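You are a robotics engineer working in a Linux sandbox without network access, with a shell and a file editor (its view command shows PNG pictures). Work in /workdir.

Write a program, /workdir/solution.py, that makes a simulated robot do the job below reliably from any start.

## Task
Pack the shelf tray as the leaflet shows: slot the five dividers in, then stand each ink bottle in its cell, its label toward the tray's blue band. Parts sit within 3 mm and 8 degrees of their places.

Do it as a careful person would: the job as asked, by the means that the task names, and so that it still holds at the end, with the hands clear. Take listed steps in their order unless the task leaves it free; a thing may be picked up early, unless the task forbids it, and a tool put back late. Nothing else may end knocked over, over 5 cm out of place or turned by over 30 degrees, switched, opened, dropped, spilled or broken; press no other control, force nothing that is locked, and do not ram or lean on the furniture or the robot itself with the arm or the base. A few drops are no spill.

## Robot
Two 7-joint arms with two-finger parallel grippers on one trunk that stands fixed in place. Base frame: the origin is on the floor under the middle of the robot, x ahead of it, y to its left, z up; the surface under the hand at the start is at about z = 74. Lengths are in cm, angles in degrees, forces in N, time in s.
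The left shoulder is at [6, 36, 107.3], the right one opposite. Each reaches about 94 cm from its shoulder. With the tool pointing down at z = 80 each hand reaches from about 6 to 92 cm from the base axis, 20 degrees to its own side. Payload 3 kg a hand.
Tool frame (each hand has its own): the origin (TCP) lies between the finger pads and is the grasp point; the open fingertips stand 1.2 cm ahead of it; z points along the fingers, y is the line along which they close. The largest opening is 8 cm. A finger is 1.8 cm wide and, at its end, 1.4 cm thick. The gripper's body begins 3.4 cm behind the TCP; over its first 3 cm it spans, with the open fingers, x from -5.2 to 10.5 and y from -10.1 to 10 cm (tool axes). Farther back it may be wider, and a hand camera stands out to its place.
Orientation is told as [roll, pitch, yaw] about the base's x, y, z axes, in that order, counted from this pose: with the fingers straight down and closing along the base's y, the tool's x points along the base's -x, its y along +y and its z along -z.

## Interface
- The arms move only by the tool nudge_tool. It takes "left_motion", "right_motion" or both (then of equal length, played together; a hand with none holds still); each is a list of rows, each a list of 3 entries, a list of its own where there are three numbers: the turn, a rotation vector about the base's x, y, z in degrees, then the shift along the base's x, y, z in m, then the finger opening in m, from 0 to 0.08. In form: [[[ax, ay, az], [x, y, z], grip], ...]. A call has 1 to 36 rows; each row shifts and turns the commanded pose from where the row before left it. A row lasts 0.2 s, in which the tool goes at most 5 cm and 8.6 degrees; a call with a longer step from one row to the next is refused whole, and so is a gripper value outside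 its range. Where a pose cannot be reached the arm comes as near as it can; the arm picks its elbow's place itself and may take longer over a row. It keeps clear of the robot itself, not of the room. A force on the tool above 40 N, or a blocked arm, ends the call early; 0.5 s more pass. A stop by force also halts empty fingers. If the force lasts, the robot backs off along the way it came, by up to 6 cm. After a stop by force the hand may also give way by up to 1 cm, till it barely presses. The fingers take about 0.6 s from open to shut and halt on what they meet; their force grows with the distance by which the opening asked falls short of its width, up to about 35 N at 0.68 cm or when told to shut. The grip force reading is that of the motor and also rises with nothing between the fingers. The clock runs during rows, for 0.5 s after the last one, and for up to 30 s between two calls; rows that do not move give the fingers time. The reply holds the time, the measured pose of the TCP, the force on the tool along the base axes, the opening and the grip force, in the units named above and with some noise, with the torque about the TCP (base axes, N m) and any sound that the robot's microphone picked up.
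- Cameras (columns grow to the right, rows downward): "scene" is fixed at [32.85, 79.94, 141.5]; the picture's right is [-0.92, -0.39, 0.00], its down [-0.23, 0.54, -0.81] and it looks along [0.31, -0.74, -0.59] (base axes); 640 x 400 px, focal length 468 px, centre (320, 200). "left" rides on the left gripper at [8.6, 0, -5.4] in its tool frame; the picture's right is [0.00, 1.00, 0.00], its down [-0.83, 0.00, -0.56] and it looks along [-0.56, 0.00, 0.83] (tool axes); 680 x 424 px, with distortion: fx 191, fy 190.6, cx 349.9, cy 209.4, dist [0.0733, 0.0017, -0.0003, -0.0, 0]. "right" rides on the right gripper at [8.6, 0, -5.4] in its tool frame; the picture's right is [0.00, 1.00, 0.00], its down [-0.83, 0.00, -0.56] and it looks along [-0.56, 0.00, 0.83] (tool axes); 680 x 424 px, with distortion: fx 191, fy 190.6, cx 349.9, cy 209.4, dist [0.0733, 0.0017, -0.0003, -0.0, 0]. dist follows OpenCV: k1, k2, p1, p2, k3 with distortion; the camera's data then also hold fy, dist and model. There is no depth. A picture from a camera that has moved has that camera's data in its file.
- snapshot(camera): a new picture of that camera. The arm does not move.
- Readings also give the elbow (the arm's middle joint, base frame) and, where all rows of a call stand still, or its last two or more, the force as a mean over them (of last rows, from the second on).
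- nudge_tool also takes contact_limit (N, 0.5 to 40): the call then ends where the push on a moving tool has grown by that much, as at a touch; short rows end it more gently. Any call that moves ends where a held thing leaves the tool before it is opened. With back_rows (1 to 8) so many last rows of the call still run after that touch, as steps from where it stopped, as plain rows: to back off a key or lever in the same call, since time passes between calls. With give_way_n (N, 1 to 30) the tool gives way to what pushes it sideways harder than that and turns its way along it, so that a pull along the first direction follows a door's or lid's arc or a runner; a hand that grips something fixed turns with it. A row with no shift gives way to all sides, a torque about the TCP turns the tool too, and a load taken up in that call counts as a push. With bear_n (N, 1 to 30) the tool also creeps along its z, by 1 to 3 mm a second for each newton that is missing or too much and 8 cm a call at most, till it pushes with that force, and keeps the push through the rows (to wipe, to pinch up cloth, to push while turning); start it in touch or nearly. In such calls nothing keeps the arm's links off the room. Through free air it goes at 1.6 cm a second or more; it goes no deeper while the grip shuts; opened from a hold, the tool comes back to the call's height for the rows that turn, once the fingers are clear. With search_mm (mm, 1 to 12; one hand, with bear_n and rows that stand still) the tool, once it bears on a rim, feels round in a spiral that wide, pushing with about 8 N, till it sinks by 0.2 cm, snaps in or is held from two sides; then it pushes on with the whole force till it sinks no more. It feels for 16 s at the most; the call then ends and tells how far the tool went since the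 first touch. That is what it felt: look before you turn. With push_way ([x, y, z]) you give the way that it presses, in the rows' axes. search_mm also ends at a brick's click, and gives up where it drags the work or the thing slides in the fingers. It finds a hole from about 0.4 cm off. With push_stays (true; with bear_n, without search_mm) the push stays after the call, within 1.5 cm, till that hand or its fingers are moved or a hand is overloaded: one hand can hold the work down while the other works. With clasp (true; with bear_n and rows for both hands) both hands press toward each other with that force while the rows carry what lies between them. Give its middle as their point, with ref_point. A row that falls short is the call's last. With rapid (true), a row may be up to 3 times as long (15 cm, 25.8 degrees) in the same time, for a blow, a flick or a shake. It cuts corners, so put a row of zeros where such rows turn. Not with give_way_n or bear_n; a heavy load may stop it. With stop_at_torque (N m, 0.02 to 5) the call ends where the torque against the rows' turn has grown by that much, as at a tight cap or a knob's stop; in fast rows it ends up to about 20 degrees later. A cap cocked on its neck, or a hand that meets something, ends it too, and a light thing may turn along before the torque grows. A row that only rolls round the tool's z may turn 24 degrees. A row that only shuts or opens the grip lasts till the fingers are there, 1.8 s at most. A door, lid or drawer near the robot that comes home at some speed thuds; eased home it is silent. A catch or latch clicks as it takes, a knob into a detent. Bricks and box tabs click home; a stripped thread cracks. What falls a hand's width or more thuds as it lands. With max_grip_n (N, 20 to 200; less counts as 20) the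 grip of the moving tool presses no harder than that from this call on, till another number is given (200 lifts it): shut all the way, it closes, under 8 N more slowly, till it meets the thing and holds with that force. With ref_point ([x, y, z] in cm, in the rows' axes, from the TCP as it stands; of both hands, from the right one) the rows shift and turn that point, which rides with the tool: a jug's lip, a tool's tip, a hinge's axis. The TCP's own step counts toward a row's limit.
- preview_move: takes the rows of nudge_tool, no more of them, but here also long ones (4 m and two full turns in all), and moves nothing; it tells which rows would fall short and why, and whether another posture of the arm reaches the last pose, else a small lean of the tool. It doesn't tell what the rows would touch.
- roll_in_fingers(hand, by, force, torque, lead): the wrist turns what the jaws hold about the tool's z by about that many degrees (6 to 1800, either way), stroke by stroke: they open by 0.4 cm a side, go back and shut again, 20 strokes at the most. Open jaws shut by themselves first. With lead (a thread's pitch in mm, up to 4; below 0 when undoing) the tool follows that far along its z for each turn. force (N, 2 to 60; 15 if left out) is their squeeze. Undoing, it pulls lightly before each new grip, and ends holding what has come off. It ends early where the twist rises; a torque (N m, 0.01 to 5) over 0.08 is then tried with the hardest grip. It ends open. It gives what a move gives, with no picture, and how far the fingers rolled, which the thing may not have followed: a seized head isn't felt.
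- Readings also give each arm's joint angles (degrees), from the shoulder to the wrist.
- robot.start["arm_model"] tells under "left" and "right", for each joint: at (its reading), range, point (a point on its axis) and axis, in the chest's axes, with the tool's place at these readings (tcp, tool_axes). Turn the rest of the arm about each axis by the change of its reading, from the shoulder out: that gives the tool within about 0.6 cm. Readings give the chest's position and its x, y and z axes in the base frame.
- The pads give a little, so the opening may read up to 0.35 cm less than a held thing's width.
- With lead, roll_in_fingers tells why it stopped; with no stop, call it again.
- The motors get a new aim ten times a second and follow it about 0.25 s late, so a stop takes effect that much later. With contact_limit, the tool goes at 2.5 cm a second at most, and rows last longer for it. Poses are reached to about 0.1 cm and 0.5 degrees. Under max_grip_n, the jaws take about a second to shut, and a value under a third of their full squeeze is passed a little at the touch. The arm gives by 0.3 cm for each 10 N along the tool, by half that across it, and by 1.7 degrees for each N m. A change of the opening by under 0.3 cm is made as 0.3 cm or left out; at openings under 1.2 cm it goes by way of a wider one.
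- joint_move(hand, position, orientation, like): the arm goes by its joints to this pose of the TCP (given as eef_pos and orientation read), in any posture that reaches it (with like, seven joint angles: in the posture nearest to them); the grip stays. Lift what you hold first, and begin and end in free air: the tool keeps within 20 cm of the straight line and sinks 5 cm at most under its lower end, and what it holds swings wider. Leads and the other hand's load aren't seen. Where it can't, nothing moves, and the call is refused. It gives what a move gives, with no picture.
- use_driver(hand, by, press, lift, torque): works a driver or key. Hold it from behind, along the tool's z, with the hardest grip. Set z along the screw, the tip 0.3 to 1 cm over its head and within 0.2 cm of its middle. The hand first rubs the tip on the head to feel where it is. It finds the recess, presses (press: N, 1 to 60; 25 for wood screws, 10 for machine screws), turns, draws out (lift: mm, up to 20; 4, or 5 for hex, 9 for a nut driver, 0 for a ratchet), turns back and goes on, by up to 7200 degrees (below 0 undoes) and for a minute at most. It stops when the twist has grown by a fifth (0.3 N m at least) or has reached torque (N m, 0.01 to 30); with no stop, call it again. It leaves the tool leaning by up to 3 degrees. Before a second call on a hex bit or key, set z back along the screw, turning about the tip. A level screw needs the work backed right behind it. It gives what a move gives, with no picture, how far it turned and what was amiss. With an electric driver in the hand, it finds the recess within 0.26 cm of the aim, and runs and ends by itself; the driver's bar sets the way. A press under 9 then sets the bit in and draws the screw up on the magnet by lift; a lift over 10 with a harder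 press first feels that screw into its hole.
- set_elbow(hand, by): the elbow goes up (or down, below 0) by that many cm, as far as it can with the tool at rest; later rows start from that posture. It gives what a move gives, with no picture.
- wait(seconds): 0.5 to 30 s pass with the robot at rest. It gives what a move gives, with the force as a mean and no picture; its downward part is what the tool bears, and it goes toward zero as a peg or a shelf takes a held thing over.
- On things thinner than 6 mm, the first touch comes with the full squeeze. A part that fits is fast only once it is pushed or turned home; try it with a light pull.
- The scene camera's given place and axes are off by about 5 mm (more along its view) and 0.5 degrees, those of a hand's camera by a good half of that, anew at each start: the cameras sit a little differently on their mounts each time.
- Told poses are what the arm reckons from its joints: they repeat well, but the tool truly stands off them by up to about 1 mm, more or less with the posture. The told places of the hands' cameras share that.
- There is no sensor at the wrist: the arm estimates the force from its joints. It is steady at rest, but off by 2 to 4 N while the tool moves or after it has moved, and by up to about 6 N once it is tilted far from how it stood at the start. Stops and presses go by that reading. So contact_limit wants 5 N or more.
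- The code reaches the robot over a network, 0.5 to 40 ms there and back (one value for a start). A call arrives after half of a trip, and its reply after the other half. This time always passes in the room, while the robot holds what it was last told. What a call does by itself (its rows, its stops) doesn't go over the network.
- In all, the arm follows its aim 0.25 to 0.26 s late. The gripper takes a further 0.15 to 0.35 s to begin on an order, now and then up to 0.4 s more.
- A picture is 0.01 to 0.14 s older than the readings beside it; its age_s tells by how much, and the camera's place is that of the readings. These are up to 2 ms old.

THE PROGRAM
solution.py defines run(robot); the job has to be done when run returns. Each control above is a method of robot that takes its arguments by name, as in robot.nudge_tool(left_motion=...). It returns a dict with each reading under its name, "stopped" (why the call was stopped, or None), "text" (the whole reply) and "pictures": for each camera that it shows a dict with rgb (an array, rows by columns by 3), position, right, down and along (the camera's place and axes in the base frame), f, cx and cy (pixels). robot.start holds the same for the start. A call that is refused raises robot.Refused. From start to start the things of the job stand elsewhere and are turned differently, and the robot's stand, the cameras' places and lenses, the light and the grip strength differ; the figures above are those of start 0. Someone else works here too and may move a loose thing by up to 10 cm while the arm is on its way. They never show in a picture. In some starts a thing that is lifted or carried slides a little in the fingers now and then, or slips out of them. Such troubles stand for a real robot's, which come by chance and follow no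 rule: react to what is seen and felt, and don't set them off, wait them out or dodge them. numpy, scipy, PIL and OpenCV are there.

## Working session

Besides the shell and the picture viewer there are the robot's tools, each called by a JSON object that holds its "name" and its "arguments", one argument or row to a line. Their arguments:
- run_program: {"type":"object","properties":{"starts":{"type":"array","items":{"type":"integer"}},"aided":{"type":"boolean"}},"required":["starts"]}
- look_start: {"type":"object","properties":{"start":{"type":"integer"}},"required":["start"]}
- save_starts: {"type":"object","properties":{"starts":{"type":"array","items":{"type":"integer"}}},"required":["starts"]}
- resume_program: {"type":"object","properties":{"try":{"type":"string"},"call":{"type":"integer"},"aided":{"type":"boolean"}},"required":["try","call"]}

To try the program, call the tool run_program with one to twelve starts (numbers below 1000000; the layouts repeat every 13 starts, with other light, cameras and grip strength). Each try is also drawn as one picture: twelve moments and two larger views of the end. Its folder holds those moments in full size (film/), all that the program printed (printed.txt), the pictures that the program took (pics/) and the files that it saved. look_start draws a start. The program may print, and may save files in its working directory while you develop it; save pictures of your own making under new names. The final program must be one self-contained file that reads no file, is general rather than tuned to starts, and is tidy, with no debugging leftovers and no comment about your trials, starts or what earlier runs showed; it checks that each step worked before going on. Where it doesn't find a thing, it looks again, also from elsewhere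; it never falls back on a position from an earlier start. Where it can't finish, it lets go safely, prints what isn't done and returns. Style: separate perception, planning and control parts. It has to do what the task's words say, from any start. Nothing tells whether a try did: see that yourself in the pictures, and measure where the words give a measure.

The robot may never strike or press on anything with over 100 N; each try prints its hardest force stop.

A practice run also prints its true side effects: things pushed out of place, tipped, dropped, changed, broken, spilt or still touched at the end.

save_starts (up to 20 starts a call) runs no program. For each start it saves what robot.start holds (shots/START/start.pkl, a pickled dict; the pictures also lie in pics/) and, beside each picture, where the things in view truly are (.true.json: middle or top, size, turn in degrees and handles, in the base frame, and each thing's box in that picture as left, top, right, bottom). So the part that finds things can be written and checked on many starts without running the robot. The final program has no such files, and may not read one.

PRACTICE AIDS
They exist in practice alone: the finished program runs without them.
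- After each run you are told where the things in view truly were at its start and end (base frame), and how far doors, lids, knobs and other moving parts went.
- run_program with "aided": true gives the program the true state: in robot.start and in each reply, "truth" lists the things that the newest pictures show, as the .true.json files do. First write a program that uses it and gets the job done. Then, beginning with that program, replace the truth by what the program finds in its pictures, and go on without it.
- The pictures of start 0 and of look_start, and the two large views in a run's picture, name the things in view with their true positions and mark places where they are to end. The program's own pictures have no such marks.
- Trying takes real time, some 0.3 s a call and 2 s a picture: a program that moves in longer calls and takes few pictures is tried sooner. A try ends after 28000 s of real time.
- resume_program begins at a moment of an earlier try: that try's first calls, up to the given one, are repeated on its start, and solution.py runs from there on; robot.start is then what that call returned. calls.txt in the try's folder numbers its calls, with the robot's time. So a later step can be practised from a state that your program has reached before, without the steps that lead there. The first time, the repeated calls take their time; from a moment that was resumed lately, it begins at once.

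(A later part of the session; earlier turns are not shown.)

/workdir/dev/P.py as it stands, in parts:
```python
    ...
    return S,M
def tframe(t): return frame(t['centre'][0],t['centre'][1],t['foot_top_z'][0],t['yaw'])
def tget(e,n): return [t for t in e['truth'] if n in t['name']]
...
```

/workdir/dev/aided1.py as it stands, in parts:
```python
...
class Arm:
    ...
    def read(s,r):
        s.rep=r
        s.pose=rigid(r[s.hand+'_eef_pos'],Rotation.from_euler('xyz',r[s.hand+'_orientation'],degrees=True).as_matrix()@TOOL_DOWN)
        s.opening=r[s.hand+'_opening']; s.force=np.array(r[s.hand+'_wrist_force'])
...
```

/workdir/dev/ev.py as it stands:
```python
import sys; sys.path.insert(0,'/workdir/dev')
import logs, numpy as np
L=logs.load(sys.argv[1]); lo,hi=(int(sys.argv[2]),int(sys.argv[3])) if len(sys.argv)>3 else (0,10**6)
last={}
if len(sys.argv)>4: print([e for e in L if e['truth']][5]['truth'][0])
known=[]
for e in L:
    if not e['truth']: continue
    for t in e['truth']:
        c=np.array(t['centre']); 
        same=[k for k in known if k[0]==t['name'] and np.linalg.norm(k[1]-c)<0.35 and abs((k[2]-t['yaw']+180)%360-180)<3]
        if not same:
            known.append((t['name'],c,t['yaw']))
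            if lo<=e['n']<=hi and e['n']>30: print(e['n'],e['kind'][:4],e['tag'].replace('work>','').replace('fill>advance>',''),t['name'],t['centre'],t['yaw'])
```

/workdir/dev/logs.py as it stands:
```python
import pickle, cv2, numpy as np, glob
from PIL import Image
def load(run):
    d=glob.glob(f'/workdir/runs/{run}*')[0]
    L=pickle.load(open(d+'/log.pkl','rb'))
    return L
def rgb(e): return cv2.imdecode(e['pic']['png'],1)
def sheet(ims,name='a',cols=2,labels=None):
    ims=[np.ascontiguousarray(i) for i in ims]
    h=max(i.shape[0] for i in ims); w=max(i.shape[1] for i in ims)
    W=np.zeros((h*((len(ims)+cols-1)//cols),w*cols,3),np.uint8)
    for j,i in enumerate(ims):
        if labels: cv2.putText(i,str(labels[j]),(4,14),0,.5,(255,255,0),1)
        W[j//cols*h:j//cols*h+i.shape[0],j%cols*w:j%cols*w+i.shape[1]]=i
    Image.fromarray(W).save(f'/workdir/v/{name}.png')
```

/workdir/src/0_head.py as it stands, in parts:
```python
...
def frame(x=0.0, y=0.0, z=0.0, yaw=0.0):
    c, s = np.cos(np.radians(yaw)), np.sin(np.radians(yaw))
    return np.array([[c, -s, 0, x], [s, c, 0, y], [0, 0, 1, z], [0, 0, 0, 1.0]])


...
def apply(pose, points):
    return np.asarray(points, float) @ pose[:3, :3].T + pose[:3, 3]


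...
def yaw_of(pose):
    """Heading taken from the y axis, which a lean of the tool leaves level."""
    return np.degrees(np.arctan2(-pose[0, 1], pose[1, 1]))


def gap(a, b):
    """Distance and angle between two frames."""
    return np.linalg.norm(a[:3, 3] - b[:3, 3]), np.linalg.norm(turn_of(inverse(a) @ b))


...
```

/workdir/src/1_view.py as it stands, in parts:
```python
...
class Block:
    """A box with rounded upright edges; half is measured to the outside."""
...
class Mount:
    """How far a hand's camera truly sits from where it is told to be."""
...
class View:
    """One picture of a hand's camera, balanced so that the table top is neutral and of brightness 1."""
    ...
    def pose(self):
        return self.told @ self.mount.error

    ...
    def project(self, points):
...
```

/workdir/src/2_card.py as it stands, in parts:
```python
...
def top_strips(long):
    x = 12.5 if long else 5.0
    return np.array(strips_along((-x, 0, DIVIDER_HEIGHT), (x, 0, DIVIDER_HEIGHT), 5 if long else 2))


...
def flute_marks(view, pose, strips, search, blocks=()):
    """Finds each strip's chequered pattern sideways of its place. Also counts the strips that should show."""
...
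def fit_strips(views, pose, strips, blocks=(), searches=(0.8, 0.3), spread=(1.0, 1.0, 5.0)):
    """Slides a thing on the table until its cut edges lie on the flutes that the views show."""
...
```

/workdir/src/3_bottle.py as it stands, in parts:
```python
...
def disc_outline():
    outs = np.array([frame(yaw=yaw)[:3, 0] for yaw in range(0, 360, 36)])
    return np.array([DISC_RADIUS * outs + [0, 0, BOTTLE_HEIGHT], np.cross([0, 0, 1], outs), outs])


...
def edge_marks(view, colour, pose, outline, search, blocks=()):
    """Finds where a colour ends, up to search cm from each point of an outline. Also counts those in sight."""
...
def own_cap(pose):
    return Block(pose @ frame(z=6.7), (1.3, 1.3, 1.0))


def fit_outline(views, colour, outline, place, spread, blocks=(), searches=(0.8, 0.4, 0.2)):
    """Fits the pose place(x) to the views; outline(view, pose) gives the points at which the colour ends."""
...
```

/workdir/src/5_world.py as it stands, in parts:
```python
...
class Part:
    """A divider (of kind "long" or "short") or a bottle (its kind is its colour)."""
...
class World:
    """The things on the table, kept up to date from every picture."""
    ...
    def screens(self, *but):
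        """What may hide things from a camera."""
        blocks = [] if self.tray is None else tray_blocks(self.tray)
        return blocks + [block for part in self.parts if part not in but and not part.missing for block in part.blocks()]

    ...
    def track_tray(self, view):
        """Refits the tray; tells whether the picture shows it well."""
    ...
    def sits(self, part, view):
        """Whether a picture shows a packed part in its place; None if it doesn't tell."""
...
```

```bash
cd /workdir; cat > dev/D.py <<'E'
import glob,sys,pickle,os
sys.path.insert(0,'/workdir/dev')
exec(''.join(open(f).read() for f in sorted(glob.glob('/workdir/src/[0-9]*.py'))))
import logs
np.set_printoptions(suppress=True,linewidth=200,precision=2)
def load(run): return {e['n'] if e['n'] else 'start'+e['hand']:e for e in logs.load(run)}
def view(e,L=None):
    m=Mount()
    if e['state']: m.error=e['state']['mounts'][e['hand']]
    if L is not None: m.error=L[-1]['state']['mounts'][e['hand']]
    return View(dict(e['pic'],rgb=logs.rgb(e)),m,e['opening'])
def world(e):
    s=e['state']; w=World(); w.tray=s['tray']; w.rack=s['rack']; w.fixed=[Block(p,h) for p,h in s['fixed']]
    w.parts=[Part(**{k:copy.deepcopy(v) for k,v in p.items() if k in Part.__dataclass_fields__}) for p in s['parts']]; return w
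def tframe(t): return frame(t['centre'][0],t['centre'][1],t['foot_top_z'][0],t['yaw'])
def tget(e,n): return [t for t in e['truth'] or [] if n in t['name']]
def show(v): return np.clip(v.rgb*170,0,255).astype(np.uint8)
def xyy(p): return np.array([*p[:3,3],yaw_of(p)])
def crop(v,center,half_cm,marks=None,pose=None,out=340,pts=None):
    c=v.project(np.array(center)[None])[0]; r=half_cm*v.focal[0]/np.linalg.norm(v.eye-center)*1.15; k=out/2/r
    A=np.array([[k,0,out/2-k*c[0]],[0,k,out/2-k*c[1]]]); im=cv2.warpAffine(show(v),A,(out,out),flags=cv2.INTER_CUBIC)
    def dot(p,col):
        for q in p: cv2.circle(im,tuple(((q*k+A[:,2])*16).astype(int)),24,col,-1,cv2.LINE_AA,4)
    if marks is not None: dot(marks.pixels,(255,255,0)); dot(v.project(apply(pose,marks.points)),(0,255,255))
    if pts is not None: dot(v.project(pts),(255,255,255))
    return im
def short(t): return t.replace('work>','').replace('fill>advance>','').replace('views_round>','').replace('go_to_see>','')
E
cat > dev/u1.py <<'E'
from D import *
L=load(sys.argv[1])
for n in range(int(sys.argv[2]),int(sys.argv[3])):
    e=L[n]; t=tget(e,'tray'); s=L[n+1]['state']
    if t and s['tray'] is not None: print(n,e['kind'][:4],short(e['tag']),t[0]['centre'],t[0]['yaw'],xyy(s['tray'])[[0,1,3]], [ (d['centre'],d['yaw']) for d in tget(e,'divider') if d['centre'][1]<20][-1:])
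E
cd dev; python u1.py 007_start0 30 112
```

```text
30 nudg survey>find_rack>fly [59.3, 4.1, 76.0] -83.0 [59.15  4.31 96.66] []
31 snap survey>find_rack>look [59.3, 4.1, 76.0] -83.0 [ 59.15   4.31 -83.34] []
32 nudg take>fly [59.3, 4.1, 76.0] -83.0 [ 59.15   4.31 -83.34] []
33 snap take>look [59.3, 4.1, 76.0] -83.0 [ 59.15   4.31 -83.34] []
34 nudg take [59.3, 4.1, 76.0] -83.0 [ 59.15   4.31 -83.34] []
35 nudg take [59.3, 4.1, 76.0] -83.0 [ 59.15   4.31 -83.34] []
36 nudg take [59.3, 4.1, 76.0] -83.0 [ 59.15   4.31 -83.34] []
37 snap take [59.3, 4.1, 76.0] -83.0 [ 59.15   4.31 -83.34] []
38 nudg pack>carry [59.3, 4.1, 76.0] -83.0 [ 59.15   4.31 -83.34] [([59.1, 4.4, 80.5], -83.0)]
39 snap pack>check_hold>look [59.3, 4.1, 76.0] -83.0 [ 59.31   4.33 -83.41] [([59.1, 4.4, 80.5], -83.0)]
40 nudg pack>lower [59.3, 4.1, 76.0] -83.0 [ 59.31   4.33 -83.41] [([59.3, 4.4, 80.5], -83.0)]
41 nudg pack>lower [59.3, 4.4, 76.0] -83.0 [ 59.31   4.33 -83.41] [([59.3, 4.4, 76.2], -83.0)]
42 nudg pack>let_go [59.1, 4.3, 76.0] -83.0 [ 59.31   4.33 -83.41] [([59.1, 4.3, 76.2], -83.0)]
43 nudg pack>let_go [59.1, 4.3, 76.0] -83.0 [ 59.31   4.33 -83.41] [([59.1, 4.3, 76.2], -83.0)]
44 snap pack>look [59.1, 4.3, 76.0] -83.0 [ 59.03   4.47 -83.57] [([59.1, 4.3, 76.2], -83.0)]
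45 nudg pack>inspect>fly [59.1, 4.3, 76.0] -83.0 [ 59.03   4.47 -83.57] [([59.1, 4.3, 76.2], -83.0)]
46 snap pack>inspect>look [59.1, 4.3, 76.0] -83.0 [ 59.06   4.33 -83.62] [([59.1, 4.3, 76.2], -83.0)]
47 nudg take>fly [59.1, 4.3, 76.0] -83.0 [ 59.06   4.33 -83.62] [([59.1, 4.3, 76.2], -83.0)]
48 snap take>look [59.1, 4.3, 76.0] -83.0 [ 59.06   4.33 -83.62] [([59.1, 4.3, 76.2], -83.0)]
49 nudg take [59.1, 4.3, 76.0] -83.0 [ 59.06   4.33 -83.62] [([59.1, 4.3, 76.2], -83.0)]
50 nudg take [59.1, 4.3, 76.0] -83.0 [ 59.06   4.33 -83.62] [([59.1, 4.3, 76.2], -83.0)]
51 nudg take [59.1, 4.3, 76.0] -83.0 [ 59.06   4.33 -83.62] [([59.1, 4.3, 76.2], -83.0)]
52 snap take [59.1, 4.3, 76.0] -83.0 [ 59.06   4.33 -83.62] [([59.1, 4.3, 76.2], -83.0)]
53 nudg pack>carry [59.1, 4.3, 76.0] -83.0 [ 59.06   4.33 -83.62] [([58.1, 11.8, 80.5], 6.0)]
54 snap pack>check_hold>look [59.1, 4.3, 76.0] -83.0 [ 59.07   4.36 -83.64] [([58.1, 11.8, 80.5], 6.0)]
55 nudg pack>lower [59.1, 4.3, 76.0] -83.0 [ 59.07   4.36 -83.64] [([58.1, 11.8, 80.5], 6.0)]
56 nudg pack>lower [59.1, 4.4, 76.0] -84.0 [ 59.07   4.36 -83.64] [([58.2, 11.9, 76.2], 6.0)]
57 nudg pack>let_go [59.1, 4.6, 76.0] -84.0 [ 59.07   4.36 -83.64] [([58.2, 12.1, 76.2], 6.0)]
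58 nudg pack>let_go [59.1, 4.6, 76.0] -84.0 [ 59.07   4.36 -83.64] [([58.2, 12.1, 76.2], 6.0)]
59 snap pack>look [59.1, 4.6, 76.0] -84.0 [ 59.02   4.68 -83.92] [([58.2, 12.1, 76.2], 6.0)]
60 nudg pack>inspect>fly [59.1, 4.6, 76.0] -84.0 [ 59.02   4.68 -83.92] [([58.2, 12.1, 76.2], 6.0)]
61 snap pack>inspect>look [59.1, 4.6, 76.0] -84.0 [ 59.     4.67 -83.79] [([58.2, 12.1, 76.2], 6.0)]
62 nudg take>fly [59.1, 4.6, 76.0] -84.0 [ 59.     4.67 -83.79] [([58.2, 12.1, 76.2], 6.0)]
63 snap take>look [59.1, 4.6, 76.0] -84.0 [ 59.     4.67 -83.79] [([58.2, 12.1, 76.2], 6.0)]
64 nudg take [59.1, 4.6, 76.0] -84.0 [ 59.     4.67 -83.79] [([58.2, 12.1, 76.2], 6.0)]
65 nudg take [59.1, 4.6, 76.0] -84.0 [ 59.     4.67 -83.79] [([58.2, 12.1, 76.2], 6.0)]
66 nudg take [59.1, 4.6, 76.0] -84.0 [ 59.     4.67 -83.79] [([58.2, 12.1, 76.2], 6.0)]
67 snap take [59.1, 4.6, 76.0] -84.0 [ 59.     4.67 -83.79] [([58.2, 12.1, 76.2], 6.0)]
68 nudg pack>carry [59.1, 4.6, 76.0] -84.0 [ 59.     4.67 -83.79] [([58.7, 7.2, 80.5], 6.0)]
69 snap pack>check_hold>look [59.1, 4.6, 76.0] -84.0 [ 59.05   4.65 -83.99] [([58.7, 7.2, 80.5], 6.0)]
70 nudg pack>lower [59.1, 4.6, 76.0] -84.0 [ 59.05   4.65 -83.99] [([58.7, 7.2, 80.6], 6.0)]
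71 nudg pack>lower [59.0, 4.7, 76.0] -84.0 [ 59.05   4.65 -83.99] [([58.7, 7.2, 76.2], 6.0)]
72 nudg pack>let_go [59.0, 4.7, 76.0] -84.0 [ 59.05   4.65 -83.99] [([58.7, 7.2, 76.2], 6.0)]
73 nudg pack>let_go [59.0, 4.7, 76.0] -84.0 [ 59.05   4.65 -83.99] [([58.7, 7.2, 76.2], 6.0)]
74 snap pack>look [59.0, 4.7, 76.0] -84.0 [ 59.01   4.73 -83.99] [([58.7, 7.2, 76.2], 6.0)]
75 nudg pack>inspect>fly [59.0, 4.7, 76.0] -84.0 [ 59.01   4.73 -83.99] [([58.7, 7.2, 76.2], 6.0)]
76 snap pack>inspect>look [59.0, 4.7, 76.0] -84.0 [ 59.01   4.78 -84.01] [([58.7, 7.2, 76.2], 6.0)]
77 nudg take>fly [59.0, 4.7, 76.0] -84.0 [ 59.01   4.78 -84.01] [([58.7, 7.2, 76.2], 6.0)]
78 snap take>look [59.0, 4.7, 76.0] -84.0 [ 59.01   4.78 -84.01] [([58.7, 7.2, 76.2], 6.0)]
79 nudg take [59.0, 4.7, 76.0] -84.0 [ 59.01   4.78 -84.01] [([58.7, 7.2, 76.2], 6.0)]
80 nudg take [59.0, 4.7, 76.0] -84.0 [ 59.01   4.78 -84.01] [([58.7, 7.2, 76.2], 6.0)]
81 nudg take [59.0, 4.7, 76.0] -84.0 [ 59.01   4.78 -84.01] [([58.7, 7.2, 76.2], 6.0)]
82 snap take [59.0, 4.7, 76.0] -84.0 [ 59.01   4.78 -84.01] [([58.7, 7.2, 76.2], 6.0)]
83 nudg pack>carry [59.0, 4.7, 76.0] -84.0 [ 59.01   4.78 -84.01] [([59.1, 2.3, 80.4], 6.0)]
84 snap pack>check_hold>look [59.0, 4.7, 76.0] -84.0 [ 59.04   4.8  -84.02] [([59.1, 2.3, 80.4], 6.0)]
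85 nudg pack>lower [59.0, 4.7, 76.0] -84.0 [ 59.04   4.8  -84.02] [([59.2, 2.3, 80.4], 6.0)]
86 nudg pack>lower [59.0, 4.7, 76.0] -84.0 [ 59.04   4.8  -84.02] [([59.2, 2.3, 76.2], 6.0)]
87 nudg pack>lower [59.0, 4.7, 76.0] -84.0 [ 59.04   4.8  -84.02] [([59.2, 2.3, 76.2], 6.0)]
88 nudg pack>let_go [59.0, 4.7, 76.0] -84.0 [ 59.04   4.8  -84.02] [([59.2, 2.3, 76.2], 6.0)]
89 nudg pack>let_go [59.0, 4.7, 76.0] -84.0 [ 59.04   4.8  -84.02] [([59.2, 2.3, 76.2], 6.0)]
90 snap pack>look [59.0, 4.7, 76.0] -84.0 [ 58.92   4.8  -84.34] [([59.2, 2.3, 76.2], 6.0)]
91 nudg pack>inspect>fly [59.0, 4.7, 76.0] -84.0 [ 58.92   4.8  -84.34] [([59.2, 2.3, 76.2], 6.0)]
92 snap pack>inspect>look [59.0, 4.7, 76.0] -84.0 [ 58.94   4.81 -84.07] [([59.2, 2.3, 76.2], 6.0)]
93 nudg take>fly [59.0, 4.7, 76.0] -84.0 [ 58.94   4.81 -84.07] [([59.2, 2.3, 76.2], 6.0)]
94 snap take>look [59.0, 4.7, 76.0] -84.0 [ 58.94   4.81 -84.07] [([59.2, 2.3, 76.2], 6.0)]
95 nudg take [59.0, 4.7, 76.0] -84.0 [ 58.94   4.81 -84.07] [([59.2, 2.3, 76.2], 6.0)]
96 nudg take [59.0, 4.7, 76.0] -84.0 [ 58.94   4.81 -84.07] [([59.2, 2.3, 76.2], 6.0)]
97 nudg take [59.0, 4.7, 76.0] -84.0 [ 58.94   4.81 -84.07] [([59.2, 2.3, 76.2], 6.0)]
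98 snap take [59.0, 4.7, 76.0] -84.0 [ 58.94   4.81 -84.07] [([59.2, 2.3, 76.2], 6.0)]
99 nudg pack>carry [59.0, 4.7, 76.0] -84.0 [ 58.94   4.81 -84.07] [([59.6, -2.7, 80.4], 6.0)]
100 snap pack>check_hold>look [59.0, 4.7, 76.0] -84.0 [ 59.01   4.88 -84.06] [([59.6, -2.7, 80.4], 6.0)]
101 nudg pack>lower [59.0, 4.7, 76.0] -84.0 [ 59.01   4.88 -84.06] [([59.7, -2.5, 80.5], 6.0)]
102 nudg pack>lower [59.0, 4.9, 76.0] -84.0 [ 59.01   4.88 -84.06] [([59.7, -2.6, 76.2], 6.0)]
103 nudg pack>let_go [59.0, 4.9, 76.0] -84.0 [ 59.01   4.88 -84.06] [([59.7, -2.6, 76.2], 6.0)]
104 nudg pack>let_go [59.0, 4.9, 76.0] -84.0 [ 59.01   4.88 -84.06] [([59.7, -2.6, 76.2], 6.0)]
105 snap pack>look [59.0, 4.9, 76.0] -84.0 [ 58.93   4.95 -84.43] [([59.7, -2.6, 76.2], 6.0)]
106 nudg pack>inspect>fly [59.0, 4.9, 76.0] -84.0 [ 58.93   4.95 -84.43] [([59.7, -2.6, 76.2], 6.0)]
107 snap pack>inspect>look [59.0, 4.9, 76.0] -84.0 [ 58.93   4.97 -84.38] [([59.7, -2.6, 76.2], 6.0)]
108 nudg inspect>fly [59.0, 4.9, 76.0] -84.0 [ 58.93   4.97 -84.38] [([59.7, -2.6, 76.2], 6.0)]
109 snap inspect>look [59.0, 4.9, 76.0] -84.0 [ 58.9    4.96 -84.21] [([59.7, -2.6, 76.2], 6.0)]
110 nudg take>fly [59.0, 4.9, 76.0] -84.0 [ 58.9    4.96 -84.21] [([59.7, -2.6, 76.2], 6.0)]
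111 snap take>look [59.0, 4.9, 76.0] -84.0 [ 58.97   5.02 -84.31] [([59.7, -2.6, 76.2], 6.0)]
```

```bash
cd /workdir/dev; cat > u2.py <<'E'
from D import *
L=load(sys.argv[1]); ims=[];lab=[]
for n in map(int,sys.argv[2:]):
    e=L[n]; v=view(e); w=world(e); w.track_tray(v)
    part=min((p for p in w.parts if p.place is not None),key=lambda p:np.linalg.norm(p.pose[:2,3]-e['pose'][:2,3])+5*(not p.is_bottle and any(q.is_bottle and q.place is not None for q in w.parts)))
    if part.is_bottle:
        fit = fit_outline([v], part.kind, lambda *_: disc_outline(), lambda x: part.pose @ frame(*x), (0.3, 0.3), w.screens(part), (0.4, 0.2))
        m,c=edge_marks(v,part.kind,part.pose,disc_outline(),0.4,[own_cap(part.pose),*w.screens(part)])
        ims.append(crop(v,apply(part.pose,[0,0,7]),4,m,part.pose))
    else:
        strips=top_strips(part.kind=='long'); fit=fit_strips([v], part.pose, strips, w.screens(part), (0.4,), (0.01, 0.3, 2.0))
        m,c=flute_marks(v,part.pose,strips,0.4,w.screens(part))
        ims.append(crop(v,apply(part.pose,[0,0,3.6]),8,m,part.pose))
    print(n,part.name,w.sits(part,v),fit.share,fit.count,gap(fit.pose,part.pose)); lab.append(n)
logs.sheet(ims,cols=4,labels=lab)
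E
python u2.py 007_start0 44 59 74 61 153 155 169 171 173 175 192 194
```

```text
44 long divider True 1.0 4 (np.float64(0.05163353949708093), np.float64(0.00038352658011587426))
59 short divider True 1.0 2 (np.float64(0.0037124017864453517), np.float64(0.2610086929554771))
74 short divider True 1.0 2 (np.float64(0.019376634988685876), np.float64(0.47865393886895036))
61 short divider True 1.0 2 (np.float64(0.0066335126378527), np.float64(0.14635498420816617))
153 red bottle True 0.8333333333333334 10 (np.float64(0.05537021624053102), np.float64(0.0))
155 red bottle True 0.8333333333333334 10 (np.float64(0.06151389397484559), np.float64(0.0))
169 orange bottle False 0.25 10 (np.float64(0.11150238122768205), np.float64(0.0))
171 orange bottle False 0.25 10 (np.float64(0.3784572862827489), np.float64(0.0))
173 orange bottle False 0.08333333333333333 10 (np.float64(0.16432537987700815), np.float64(0.0))
175 orange bottle False 0.08333333333333333 10 (np.float64(0.3527949103217019), np.float64(0.0))
192 orange bottle False 0.25 10 (np.float64(0.07970604918250652), np.float64(0.0))
194 orange bottle False 0.3333333333333333 10 (np.float64(0.4312443258103623), np.float64(0.0))
```

View /workdir/v/a.png

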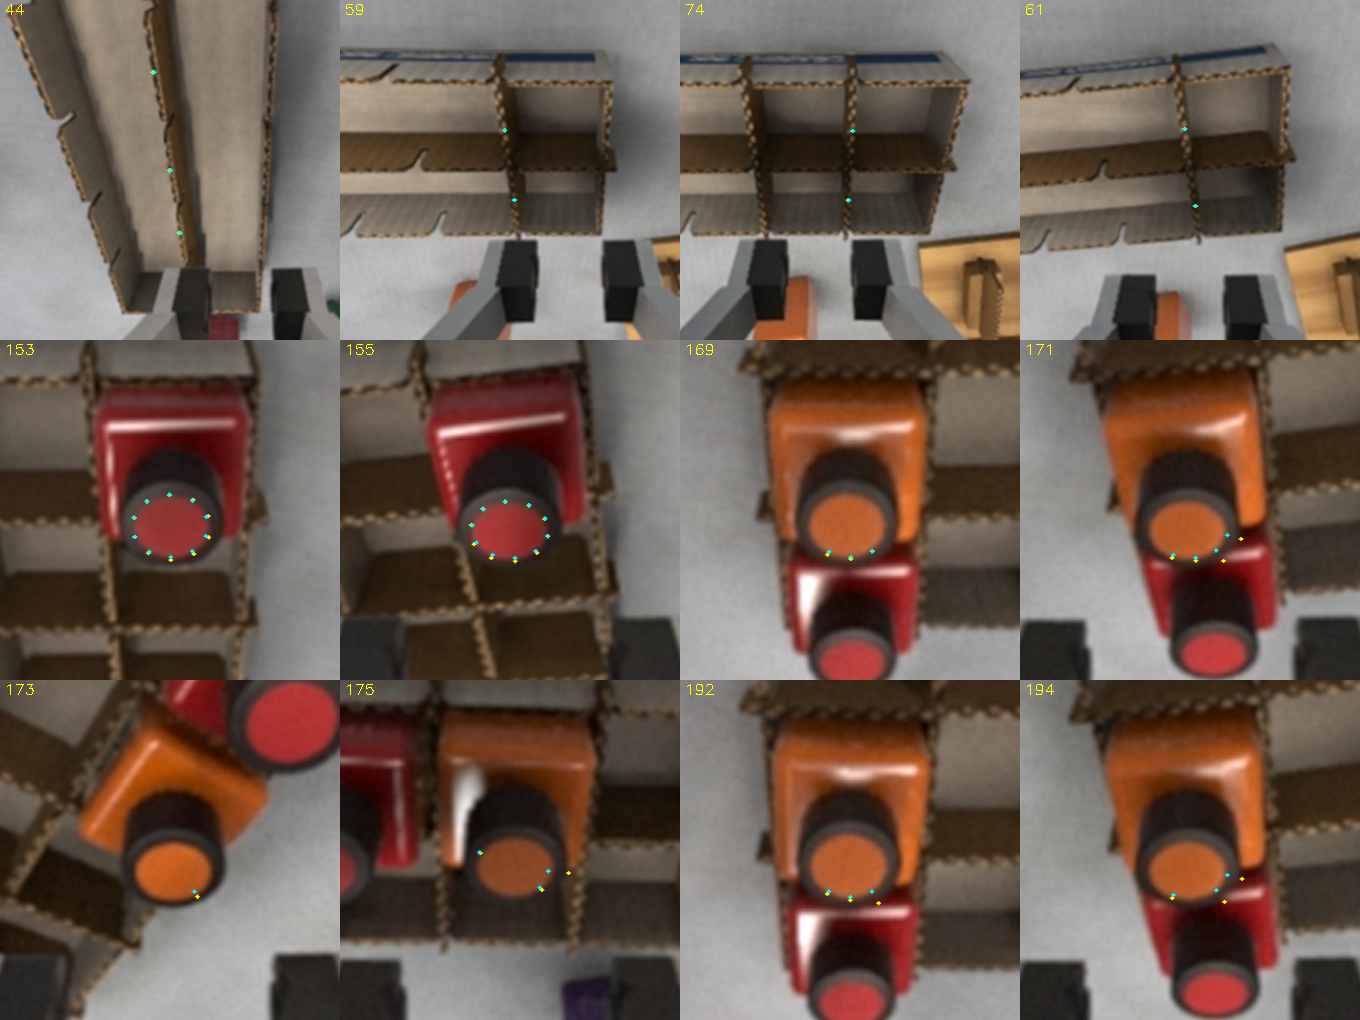

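```bash
cd /workdir; cat > dev/pl.sh <<'E'
#!/bin/bash
# run from to
awk -v a=$2 -v b=$3 '{ if ($1 ~ /^[0-9]+$/) n=$1; if (n>=a && n<=b) print }' /workdir/runs/$1*/printed.txt | grep -v '^ *$' | sed -e 's/work>//; s/fill>advance>//; s/nudge/n/; s/views_round>//; s/go_to_see>//; s/fill>//; s/, /,/g; s/stopped in row/row/' | cut -c1-170
E
chmod +x dev/pl.sh; dev/pl.sh 007_start0 396 450; dev/pl.sh 007_start0 520 580 | grep -v snap; python dev/ev.py 007_start0 395 800
```

```text
 396  696.3 n r pack>let_go n5 p[50.18,12.77,89.68] o[0.1,-0.3,17.4] F[0.5,-0.1,1.3] g3.6 
 397  696.3 snap r pack>look
 398  699.2 n r pack>inspect>fly n6 p[49.0,12.47,87.86] o[0.1,0.2,19.8] F[0.7,0.4,1.1] g3.6 
 399  699.2 snap r pack>inspect>look
 400  703.0 n r take>fly n14 p[56.61,9.76,89.78] o[-0.1,0.0,108.3] F[0.5,0.3,0.2] g5.04 
 401  703.0 snap r take>look
Setback: the orange bottle is not where it was.
 403  706.0 snap r recover>look
 404  708.7 n r locate>fly n4 p[57.62,3.84,92.13] o[0.0,0.0,99.9] F[0.2,-0.2,0.9] g5.04 
 405  708.7 snap r locate>look
 406  711.1 n r take>fly n4 p[56.62,9.83,89.74] o[0.1,0.1,108.0] F[0.6,0.7,0.7] g5.04 
 407  711.1 snap r take>look
 408  713.1 n r take n4 p[56.66,9.72,84.12] o[0.1,0.1,108.9] F[0.3,0.7,2.1] g5.04 
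 409  715.0 n r take n7 p[56.62,9.7,81.72] o[0.1,0.1,108.9] F[1.2,0.4,1.5] g5.04 
 410  716.1 n r take n1 p[56.61,9.7,81.73] o[0.1,0.1,108.9] F[0.8,0.3,1.4] g2.72 
 411  716.1 snap r take
Setback: the fingers did not get the orange bottle.
 412  717.1 n r recover>let_go n1 p[56.62,9.7,81.72] o[0.1,0.1,108.9] F[1.0,0.4,1.5] g4.24 
 413  718.6 n r recover>let_go n5 p[56.62,9.69,89.74] o[0.1,0.1,108.9] F[0.3,0.5,0.3] g4.24 
 415  720.6 snap r recover>look
 416  723.0 n r locate>fly n4 p[57.66,3.75,92.14] o[-0.3,-0.3,100.4] F[1.2,1.1,0.1] g4.24 
 417  723.0 snap r locate>look
 418  725.5 n r take>fly n4 p[56.61,9.67,89.71] o[0.2,-0.1,109.1] F[0.8,0.4,0.5] g5.04 
 419  725.5 snap r take>look
 420  727.8 n r take n4 p[56.65,9.67,84.12] o[0.0,-0.1,108.5] F[0.3,0.0,0.5] g5.04 
 421  729.7 n r take n7 p[56.66,9.7,81.72] o[0.1,-0.1,108.5] F[1.0,0.0,1.2] g5.04 
 422  731.3 n r take n1 p[56.67,9.69,81.72] o[0.1,-0.1,108.1] F[1.1,0.6,0.9] g2.72 
 423  731.3 snap r take
 424  734.6 n r pack>carry n12 p[51.99,8.19,86.0] o[0.1,-0.1,107.6] F[0.9,1.2,-0.9] g2.72 
 425  734.6 snap r pack>check_hold>look
 426  736.1 n r pack>lower n3 p[52.0,8.18,86.01] o[0.1,-0.1,107.0] F[1.0,0.4,-1.7] g2.72 
 427  738.8 n r pack>lower n11 p[51.98,8.26,81.71] o[0.1,-0.1,107.0] F[1.2,1.4,-0.2] g2.72 
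 428  740.2 n r pack>let_go n1 p[52.02,8.18,81.72] o[0.1,-0.5,106.7] F[0.5,0.7,0.5] g3.6 
 429  741.7 n r pack>let_go n5 p[51.97,8.14,89.68] o[0.1,-0.5,106.7] F[0.9,0.6,-0.3] g3.6 
 430  741.7 snap r pack>look
 431  744.6 n r pack>inspect>fly n6 p[52.09,6.7,87.86] o[0.0,0.0,100.0] F[0.6,0.2,0.6] g3.6 
 432  744.6 snap r pack>inspect>look
 433  750.2 n r pack>inspect>fly n20 p[50.7,9.15,87.89] o[-0.1,0.0,-40.1] F[0.8,0.8,0.5] g3.6 
 434  750.2 snap r pack>inspect>look
 435  758.4 n r pack>inspect>fly n33 p[53.24,8.64,87.91] o[-0.2,0.1,-160.0] F[0.4,0.1,-0.2] g3.6 
 436  758.4 snap r pack>inspect>look
The orange bottle does not sit in its place.
 437  761.4 n r locate>fly n8 p[57.8,8.21,92.01] o[0.2,-0.2,-179.7] F[0.5,-0.4,2.0] g3.6 
 438  761.4 snap r locate>look
 439  768.1 n r locate>fly n25 p[45.78,8.24,92.08] o[0.0,-0.1,0.1] F[1.1,0.0,0.2] g3.6 
 440  768.1 snap r locate>look
 441  775.9 n r read_label>fly n24 p[61.46,4.89,89.87] o[0.1,-20.3,160.1] F[0.8,0.6,0.5] g3.6 
 442  775.9 snap r read_label>look
 443  781.6 n r read_label>fly n14 p[49.34,-0.76,89.91] o[-0.3,-19.9,80.0] F[1.0,2.1,0.5] g3.6 
 444  781.6 snap r read_label>look
 445  786.2 n r read_label>fly n8 p[45.01,3.0,89.91] o[0.0,-20.0,40.2] F[1.1,1.1,1.2] g3.6 
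 446  786.2 snap r read_label>look
 447  790.7 n r take>fly n11 p[52.69,8.79,89.36] o[0.0,0.1,95.2] F[0.2,0.5,1.0] g5.04 
 448  790.7 snap r take>look
Setback: the orange bottle is not where it was.
 450  793.8 snap r recover>look
Setback: the orange bottle is not where it was.
 523  944.6 n r take>fly n13 p[73.16,-13.23,89.38] o[0.4,0.1,54.8] F[0.4,0.2,0.1] g5.04 
 525  946.5 n r take n4 p[73.15,-13.14,83.73] o[0.1,-0.3,53.4] F[1.7,1.1,0.4] g5.04 
 526  948.4 n r take n7 p[73.16,-13.1,81.37] o[-0.3,0.0,53.4] F[0.9,0.7,1.0] g5.04 
 527  950.0 n r take n1 p[73.16,-13.11,81.36] o[-0.3,0.0,53.4] F[1.1,0.5,1.1] g2.72 
 529  954.8 n r pack>carry n20 p[53.43,3.36,86.12] o[-0.2,-0.2,17.5] F[1.5,0.2,0.1] g2.72 
 531  957.1 n r pack>lower n6 p[53.43,3.36,86.1] o[-0.2,-0.1,17.5] F[1.4,0.6,0.0] g2.72 
 532  959.8 n r pack>lower n11 p[53.48,3.34,81.75] o[-0.1,-0.1,17.5] F[0.8,0.7,0.0] g2.72 
 533  961.2 n r pack>let_go n1 p[53.47,3.34,81.76] o[-0.1,-0.1,17.5] F[0.8,0.6,1.2] g3.6 
 534  962.7 n r pack>let_go n5 p[53.42,3.32,89.81] o[-0.1,-0.2,17.5] F[1.1,0.9,0.6] g3.6 
 536  966.1 n r pack>inspect>fly n6 p[51.96,2.86,87.87] o[-0.1,-0.1,19.7] F[1.4,0.5,1.5] g3.6 
 538  970.9 n r take>use>fly n14 p[41.94,-46.01,101.92] o[0.2,-0.1,0.1] F[0.7,0.9,0.9] g3.6 
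 539  972.2 n l take>fly n3 p[41.94,45.99,104.03] o[-0.1,-0.1,-0.1] F[-0.1,0.3,-0.1] g5.04 
Setback: the left arm found no way: it found no way there; nothing moved.
Setback: the left arm found no way: it found no way there; nothing moved.
Setback: the left arm found no way: it found no way there; nothing moved.
Setback: the left arm found no way: it found no way there; nothing moved.
Setback: the left arm found no way: it found no way there; nothing moved.
Setback: the left arm found no way: it found no way there; nothing moved.
Setback: the left arm found no way: it found no way there; nothing moved.
Setback: the left arm found no way: it found no way there; nothing moved.
Setback: the left arm found no way: it found no way there; nothing moved.
Setback: the left arm found no way: it found no way there; nothing moved.
 560 1000.8 n l take>fly n13 p[43.07,-0.42,89.35] o[0.0,0.1,-60.0] F[-0.4,0.1,-1.0] g5.04 
 562 1002.8 n l take n4 p[43.16,-0.41,83.77] o[-0.1,0.1,-59.5] F[-0.7,-0.1,0.6] g5.04 
 563 1004.7 n l take n7 p[43.13,-0.41,81.37] o[0.0,0.1,-59.6] F[-1.2,0.6,0.8] g5.04 
 564 1006.3 n l take n1 p[43.13,-0.4,81.38] o[0.0,0.1,-59.6] F[-1.0,0.8,1.0] g2.72 
 566 1011.7 n l pack>carry n23 p[56.38,-6.21,85.9] o[-0.1,0.0,17.0] F[-0.2,-0.8,-2.1] g2.72 
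 568 1013.6 n l pack>check_hold n3 p[56.37,-6.19,88.48] o[-0.1,0.0,17.0] F[0.0,-1.2,-2.4] g2.72 
 570 1016.2 n l pack>lower n7 p[56.48,-6.14,86.09] o[0.0,0.1,12.4] F[-0.6,-1.3,-0.3] g2.72 
 571 1018.9 n l pack>lower n11 p[56.56,-6.19,81.94] o[0.0,0.0,12.4] F[-1.2,-0.3,1.3] g2.72 
 572 1020.3 n l pack>let_go n1 p[56.54,-6.19,81.82] o[0.0,0.0,12.4] F[-0.6,0.1,-0.1] g3.6 
 573 1021.8 n l pack>let_go n5 p[56.5,-6.13,89.85] o[0.0,0.0,12.4] F[0.2,0.5,-0.2] g3.6 
 575 1024.5 n l pack>inspect>fly n7 p[55.05,-6.14,87.82] o[-0.1,-0.1,0.1] F[-1.9,-0.7,0.5] g3.6 
 577 1026.9 n l inspect>fly n5 p[54.73,3.75,87.82] o[-0.1,-0.2,0.1] F[0.1,-1.3,-1.5] g3.6 
 579 1033.0 n l inspect>fly n23 p[57.73,4.12,87.89] o[0.0,0.1,-160.0] F[-0.3,-0.2,-0.8] g3.6 
424 nudg pack>carry orange ink bottle [52.1, 8.0, 82.6] -72.0
427 nudg pack>lower orange ink bottle [52.1, 8.1, 78.3] -73.0
529 nudg pack>carry green ink bottle [53.5, 3.3, 82.6] -72.0
532 nudg pack>lower green ink bottle [53.5, 3.2, 78.3] -72.0
566 nudg pack>carry purple ink bottle [56.5, -6.2, 82.3] -68.0
568 nudg pack>check_hold purple ink bottle [56.4, -6.2, 84.8] -68.0
570 nudg pack>lower purple ink bottle [56.5, -6.1, 82.4] -72.0
571 nudg pack>lower purple ink bottle [56.6, -6.1, 78.3] -72.0
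```

```bash
cd /workdir; dev/pl.sh 007_start0 579 590; dev/pl.sh 007_start0 725 765 | grep -v snap; grep -n 'stopped in' runs/007_start0/printed.txt | cut -c1-220; python dev/ev.py 007_start0 800 1300 | head -30
```

```text
 579 1033.0 n l inspect>fly n23 p[57.73,4.12,87.89] o[0.0,0.1,-160.0] F[-0.3,-0.2,-0.8] g3.6 
 580 1033.0 snap l inspect>look
 581 1037.5 n l inspect>fly n13 p[56.02,5.19,87.89] o[0.3,0.1,-80.0] F[-1.0,-0.3,-0.9] g3.6 
 582 1037.5 snap l inspect>look
The short divider does not sit in its place.
 583 1041.2 n l locate>fly n8 p[52.52,17.07,92.01] o[0.1,0.1,-80.1] F[-0.3,-0.1,-0.4] g3.6 
 584 1041.2 snap l locate>look
 585 1046.9 n l locate>fly n20 p[50.52,5.9,91.99] o[0.0,-0.2,60.0] F[0.2,0.1,0.7] g3.6 
 586 1046.9 snap l locate>look
 587 1055.3 n l locate>fly n33 p[59.56,11.21,92.12] o[-0.3,0.1,-179.9] F[-1.8,-0.5,0.4] g3.6 
 588 1055.3 snap l locate>look
 589 1061.8 n l locate>sweep>fly n26 p[46.94,15.92,98.0] o[0.3,9.9,-14.5] F[-0.8,0.0,-0.1] g3.6 
 590 1061.8 snap l locate>sweep
 725 1310.1 n l locate>fly n13 p[52.57,17.2,92.09] o[0.1,0.0,-79.9] F[-0.4,-0.4,-0.7] g3.6 
 727 1314.5 n l locate>sweep>fly n14 p[47.02,15.96,98.05] o[0.1,9.8,-15.1] F[-1.1,-0.1,-1.2] g3.6 
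 729 1317.0 n l locate>sweep>fly n9 p[75.03,7.95,98.06] o[-0.2,0.0,-44.9] F[-1.8,-0.3,0.1] g3.6 
 731 1319.6 n l locate>sweep>fly n9 p[69.99,35.97,97.09] o[0.1,-0.1,0.2] F[-1.9,-0.2,0.5] g3.6 
 733 1322.1 n l locate>sweep>use>fly n9 p[41.96,45.96,102.01] o[0.1,-0.2,0.2] F[-0.6,-0.6,-0.3] g3.6 
 734 1324.1 n r locate>sweep>fly n7 p[44.97,-27.96,98.02] o[0.1,10.1,0.2] F[0.5,-0.5,0.4] g3.6 
 736 1326.6 n r locate>sweep>fly n9 p[70.01,-46.07,97.99] o[0.0,0.2,39.8] F[0.6,0.4,-0.2] g3.6 
 738 1329.1 n r locate>sweep>fly n9 p[75.01,-19.96,98.04] o[0.1,-0.1,-10.1] F[1.0,-0.3,0.4] g3.6 
 740 1331.6 n r locate>sweep>fly n9 p[58.02,2.06,98.04] o[0.1,0.0,-40.0] F[1.7,0.0,-0.3] g3.6 
Setback: the short divider was not found.
 744 1340.4 n r locate>fly n12 p[50.98,10.25,96.59] o[-0.3,-20.0,20.0] F[1.4,0.3,0.9] g3.6 
 746 1344.7 n r locate>fly n24 p[55.13,10.61,92.48] o[0.0,-9.2,109.2] F[1.4,0.8,0.2] g3.6 
Setback: the right arm did not get through: it fell short.
 749 1349.6 n r locate>fly n7 p[53.97,8.51,96.54] o[-0.1,-19.6,99.9] F[1.0,0.6,0.8] g3.6 
 751 1353.5 n r locate>fly n21 p[51.53,11.86,93.16] o[0.0,-10.1,31.8] F[0.8,0.3,1.3] g3.6 
Setback: the right arm did not get through: it fell short.
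 754 1358.2 n r locate>fly n7 p[51.44,9.45,96.58] o[0.1,-20.2,40.1] F[1.3,0.5,0.3] g3.6 
 756 1361.8 n r locate>fly n24 p[54.74,11.14,93.27] o[-0.1,-11.0,113.0] F[1.5,-0.5,0.4] g3.6 
Setback: the right arm did not get through: it fell short.
 759 1367.3 n r read_label>fly n7 p[51.78,9.33,91.54] o[0.0,-20.2,120.1] F[0.7,1.8,0.3] g3.6 
 761 1371.4 n r read_label>fly n7 p[53.21,6.77,96.76] o[0.0,-20.2,120.1] F[0.6,-0.3,0.8] g3.6 
 763 1375.8 n r read_label>fly n11 p[52.01,9.77,91.57] o[0.2,-20.0,79.9] F[0.8,1.2,0.2] g3.6 
 765 1379.6 n r take>fly n9 p[51.86,8.68,89.32] o[-0.1,0.1,104.7] F[0.5,-0.2,0.0] g5.04 
86:  86  151.2 nudge l work>fill>advance>pack>lower n11 p[57.1, 2.03, 78.07] o[-0.1, -0.1, 6.1] F[-1.6, -0.1, 2.6] g0.2 stopped in row 11 (left hand): the force on the tool changed by as muc
1160:1148 2117.1 nudge l work>fill>advance>take n7 p[52.58, 7.93, 83.08] o[0.2, -19.7, -35.3] F[-0.7, -0.9, 1.9] g5.04 stopped in row 5 (left hand): the force on the tool changed by as much
1201:1189 2190.5 nudge l work>fill>advance>make_room>stand>carry n15 p[73.56, 6.41, 82.47] o[0.1, 0.4, -50.8] F[-1.1, 0.2, -0.4] g0.0 stopped in row 14 (left hand): the held thing left the tool; the comma
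1228:1215 2240.2 nudge l work>fill>recover>set_aside>stand>carry n16 p[45.95, 6.46, 86.98] o[1.5, -0.9, -71.8] F[-0.2, 0.9, -0.3] g2.72 stopped in row 8 (left hand): the force on the tool passed its limit a
1229:Setback: the left arm did not get through: stopped in row 8 (left hand): the force on the tool passed its limit at 48 N (the readings are from after the stop); the commanded pose is now the measured one.
1230:1216 2241.3 nudge l work>fill>recover n14 p[45.96, 6.47, 86.97] o[1.5, -1.0, -71.8] F[0.8, 0.4, -0.7] g2.72 stopped in row 3 (left hand): the force on the tool changed by as much
1189 nudg make_room>stand>carry orange ink bottle [68.7, 9.9, 77.9] -83.0
1214 nudg pack>carry shelf tray [53.7, 3.8, 76.0] -63.0
1214 nudg pack>carry long divider [53.7, 3.9, 76.2] -63.0
1214 nudg pack>carry short divider [50.3, 10.6, 76.2] 27.0
1214 nudg pack>carry short divider [52.6, 6.1, 76.2] 26.0
1214 nudg pack>carry short divider [54.9, 1.7, 76.2] 27.0
1214 nudg pack>carry short divider [57.1, -2.8, 76.2] 27.0
1214 nudg pack>carry red ink bottle [47.0, 11.7, 78.3] -64.0
1214 nudg pack>carry red ink bottle [51.5, 14.0, 78.3] -63.0
1214 nudg pack>carry orange ink bottle [52.4, 8.3, 83.8] -73.0
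1214 nudg pack>carry orange ink bottle [49.0, 7.2, 78.3] -63.0
1214 nudg pack>carry green ink bottle [51.4, 2.7, 78.3] -64.0
1214 nudg pack>carry green ink bottle [56.0, 4.9, 78.3] -64.0
1214 nudg pack>carry blue ink bottle [58.3, 0.5, 78.3] -63.0
1214 nudg pack>carry purple ink bottle [60.4, -3.9, 78.3] -62.0
1214 nudg pack>carry purple ink bottle [55.9, -6.1, 78.3] -63.0
1215 nudg fill>recover>set_aside>stand>carry shelf tray [48.7, 2.6, 76.0] -44.0
1215 nudg fill>recover>set_aside>stand>carry long divider [48.7, 2.6, 76.2] -44.0
1215 nudg fill>recover>set_aside>stand>carry short divider [43.4, 7.9, 76.2] 46.0
1215 nudg fill>recover>set_aside>stand>carry short divider [46.9, 4.4, 76.2] 46.0
1215 nudg fill>recover>set_aside>stand>carry short divider [50.5, 0.9, 76.2] 46.0
1215 nudg fill>recover>set_aside>stand>carry short divider [54.1, -2.6, 76.2] 46.0
1215 nudg fill>recover>set_aside>stand>carry red ink bottle [39.6, 7.8, 78.3] -44.0
1215 nudg fill>recover>set_aside>stand>carry red ink bottle [43.2, 11.3, 78.3] -45.0
1215 nudg fill>recover>set_aside>stand>carry orange ink bottle [46.1, 6.3, 83.9] -68.0
1215 nudg fill>recover>set_aside>stand>carry orange ink bottle [43.2, 4.3, 78.3] -45.0
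1215 nudg fill>recover>set_aside>stand>carry green ink bottle [46.8, 0.7, 78.3] -44.0
1215 nudg fill>recover>set_aside>stand>carry green ink bottle [50.5, 4.3, 78.3] -44.0
1215 nudg fill>recover>set_aside>stand>carry blue ink bottle [54.0, 0.8, 78.3] -44.0
1215 nudg fill>recover>set_aside>stand>carry purple ink bottle [57.4, -2.6, 78.3] -45.0
```

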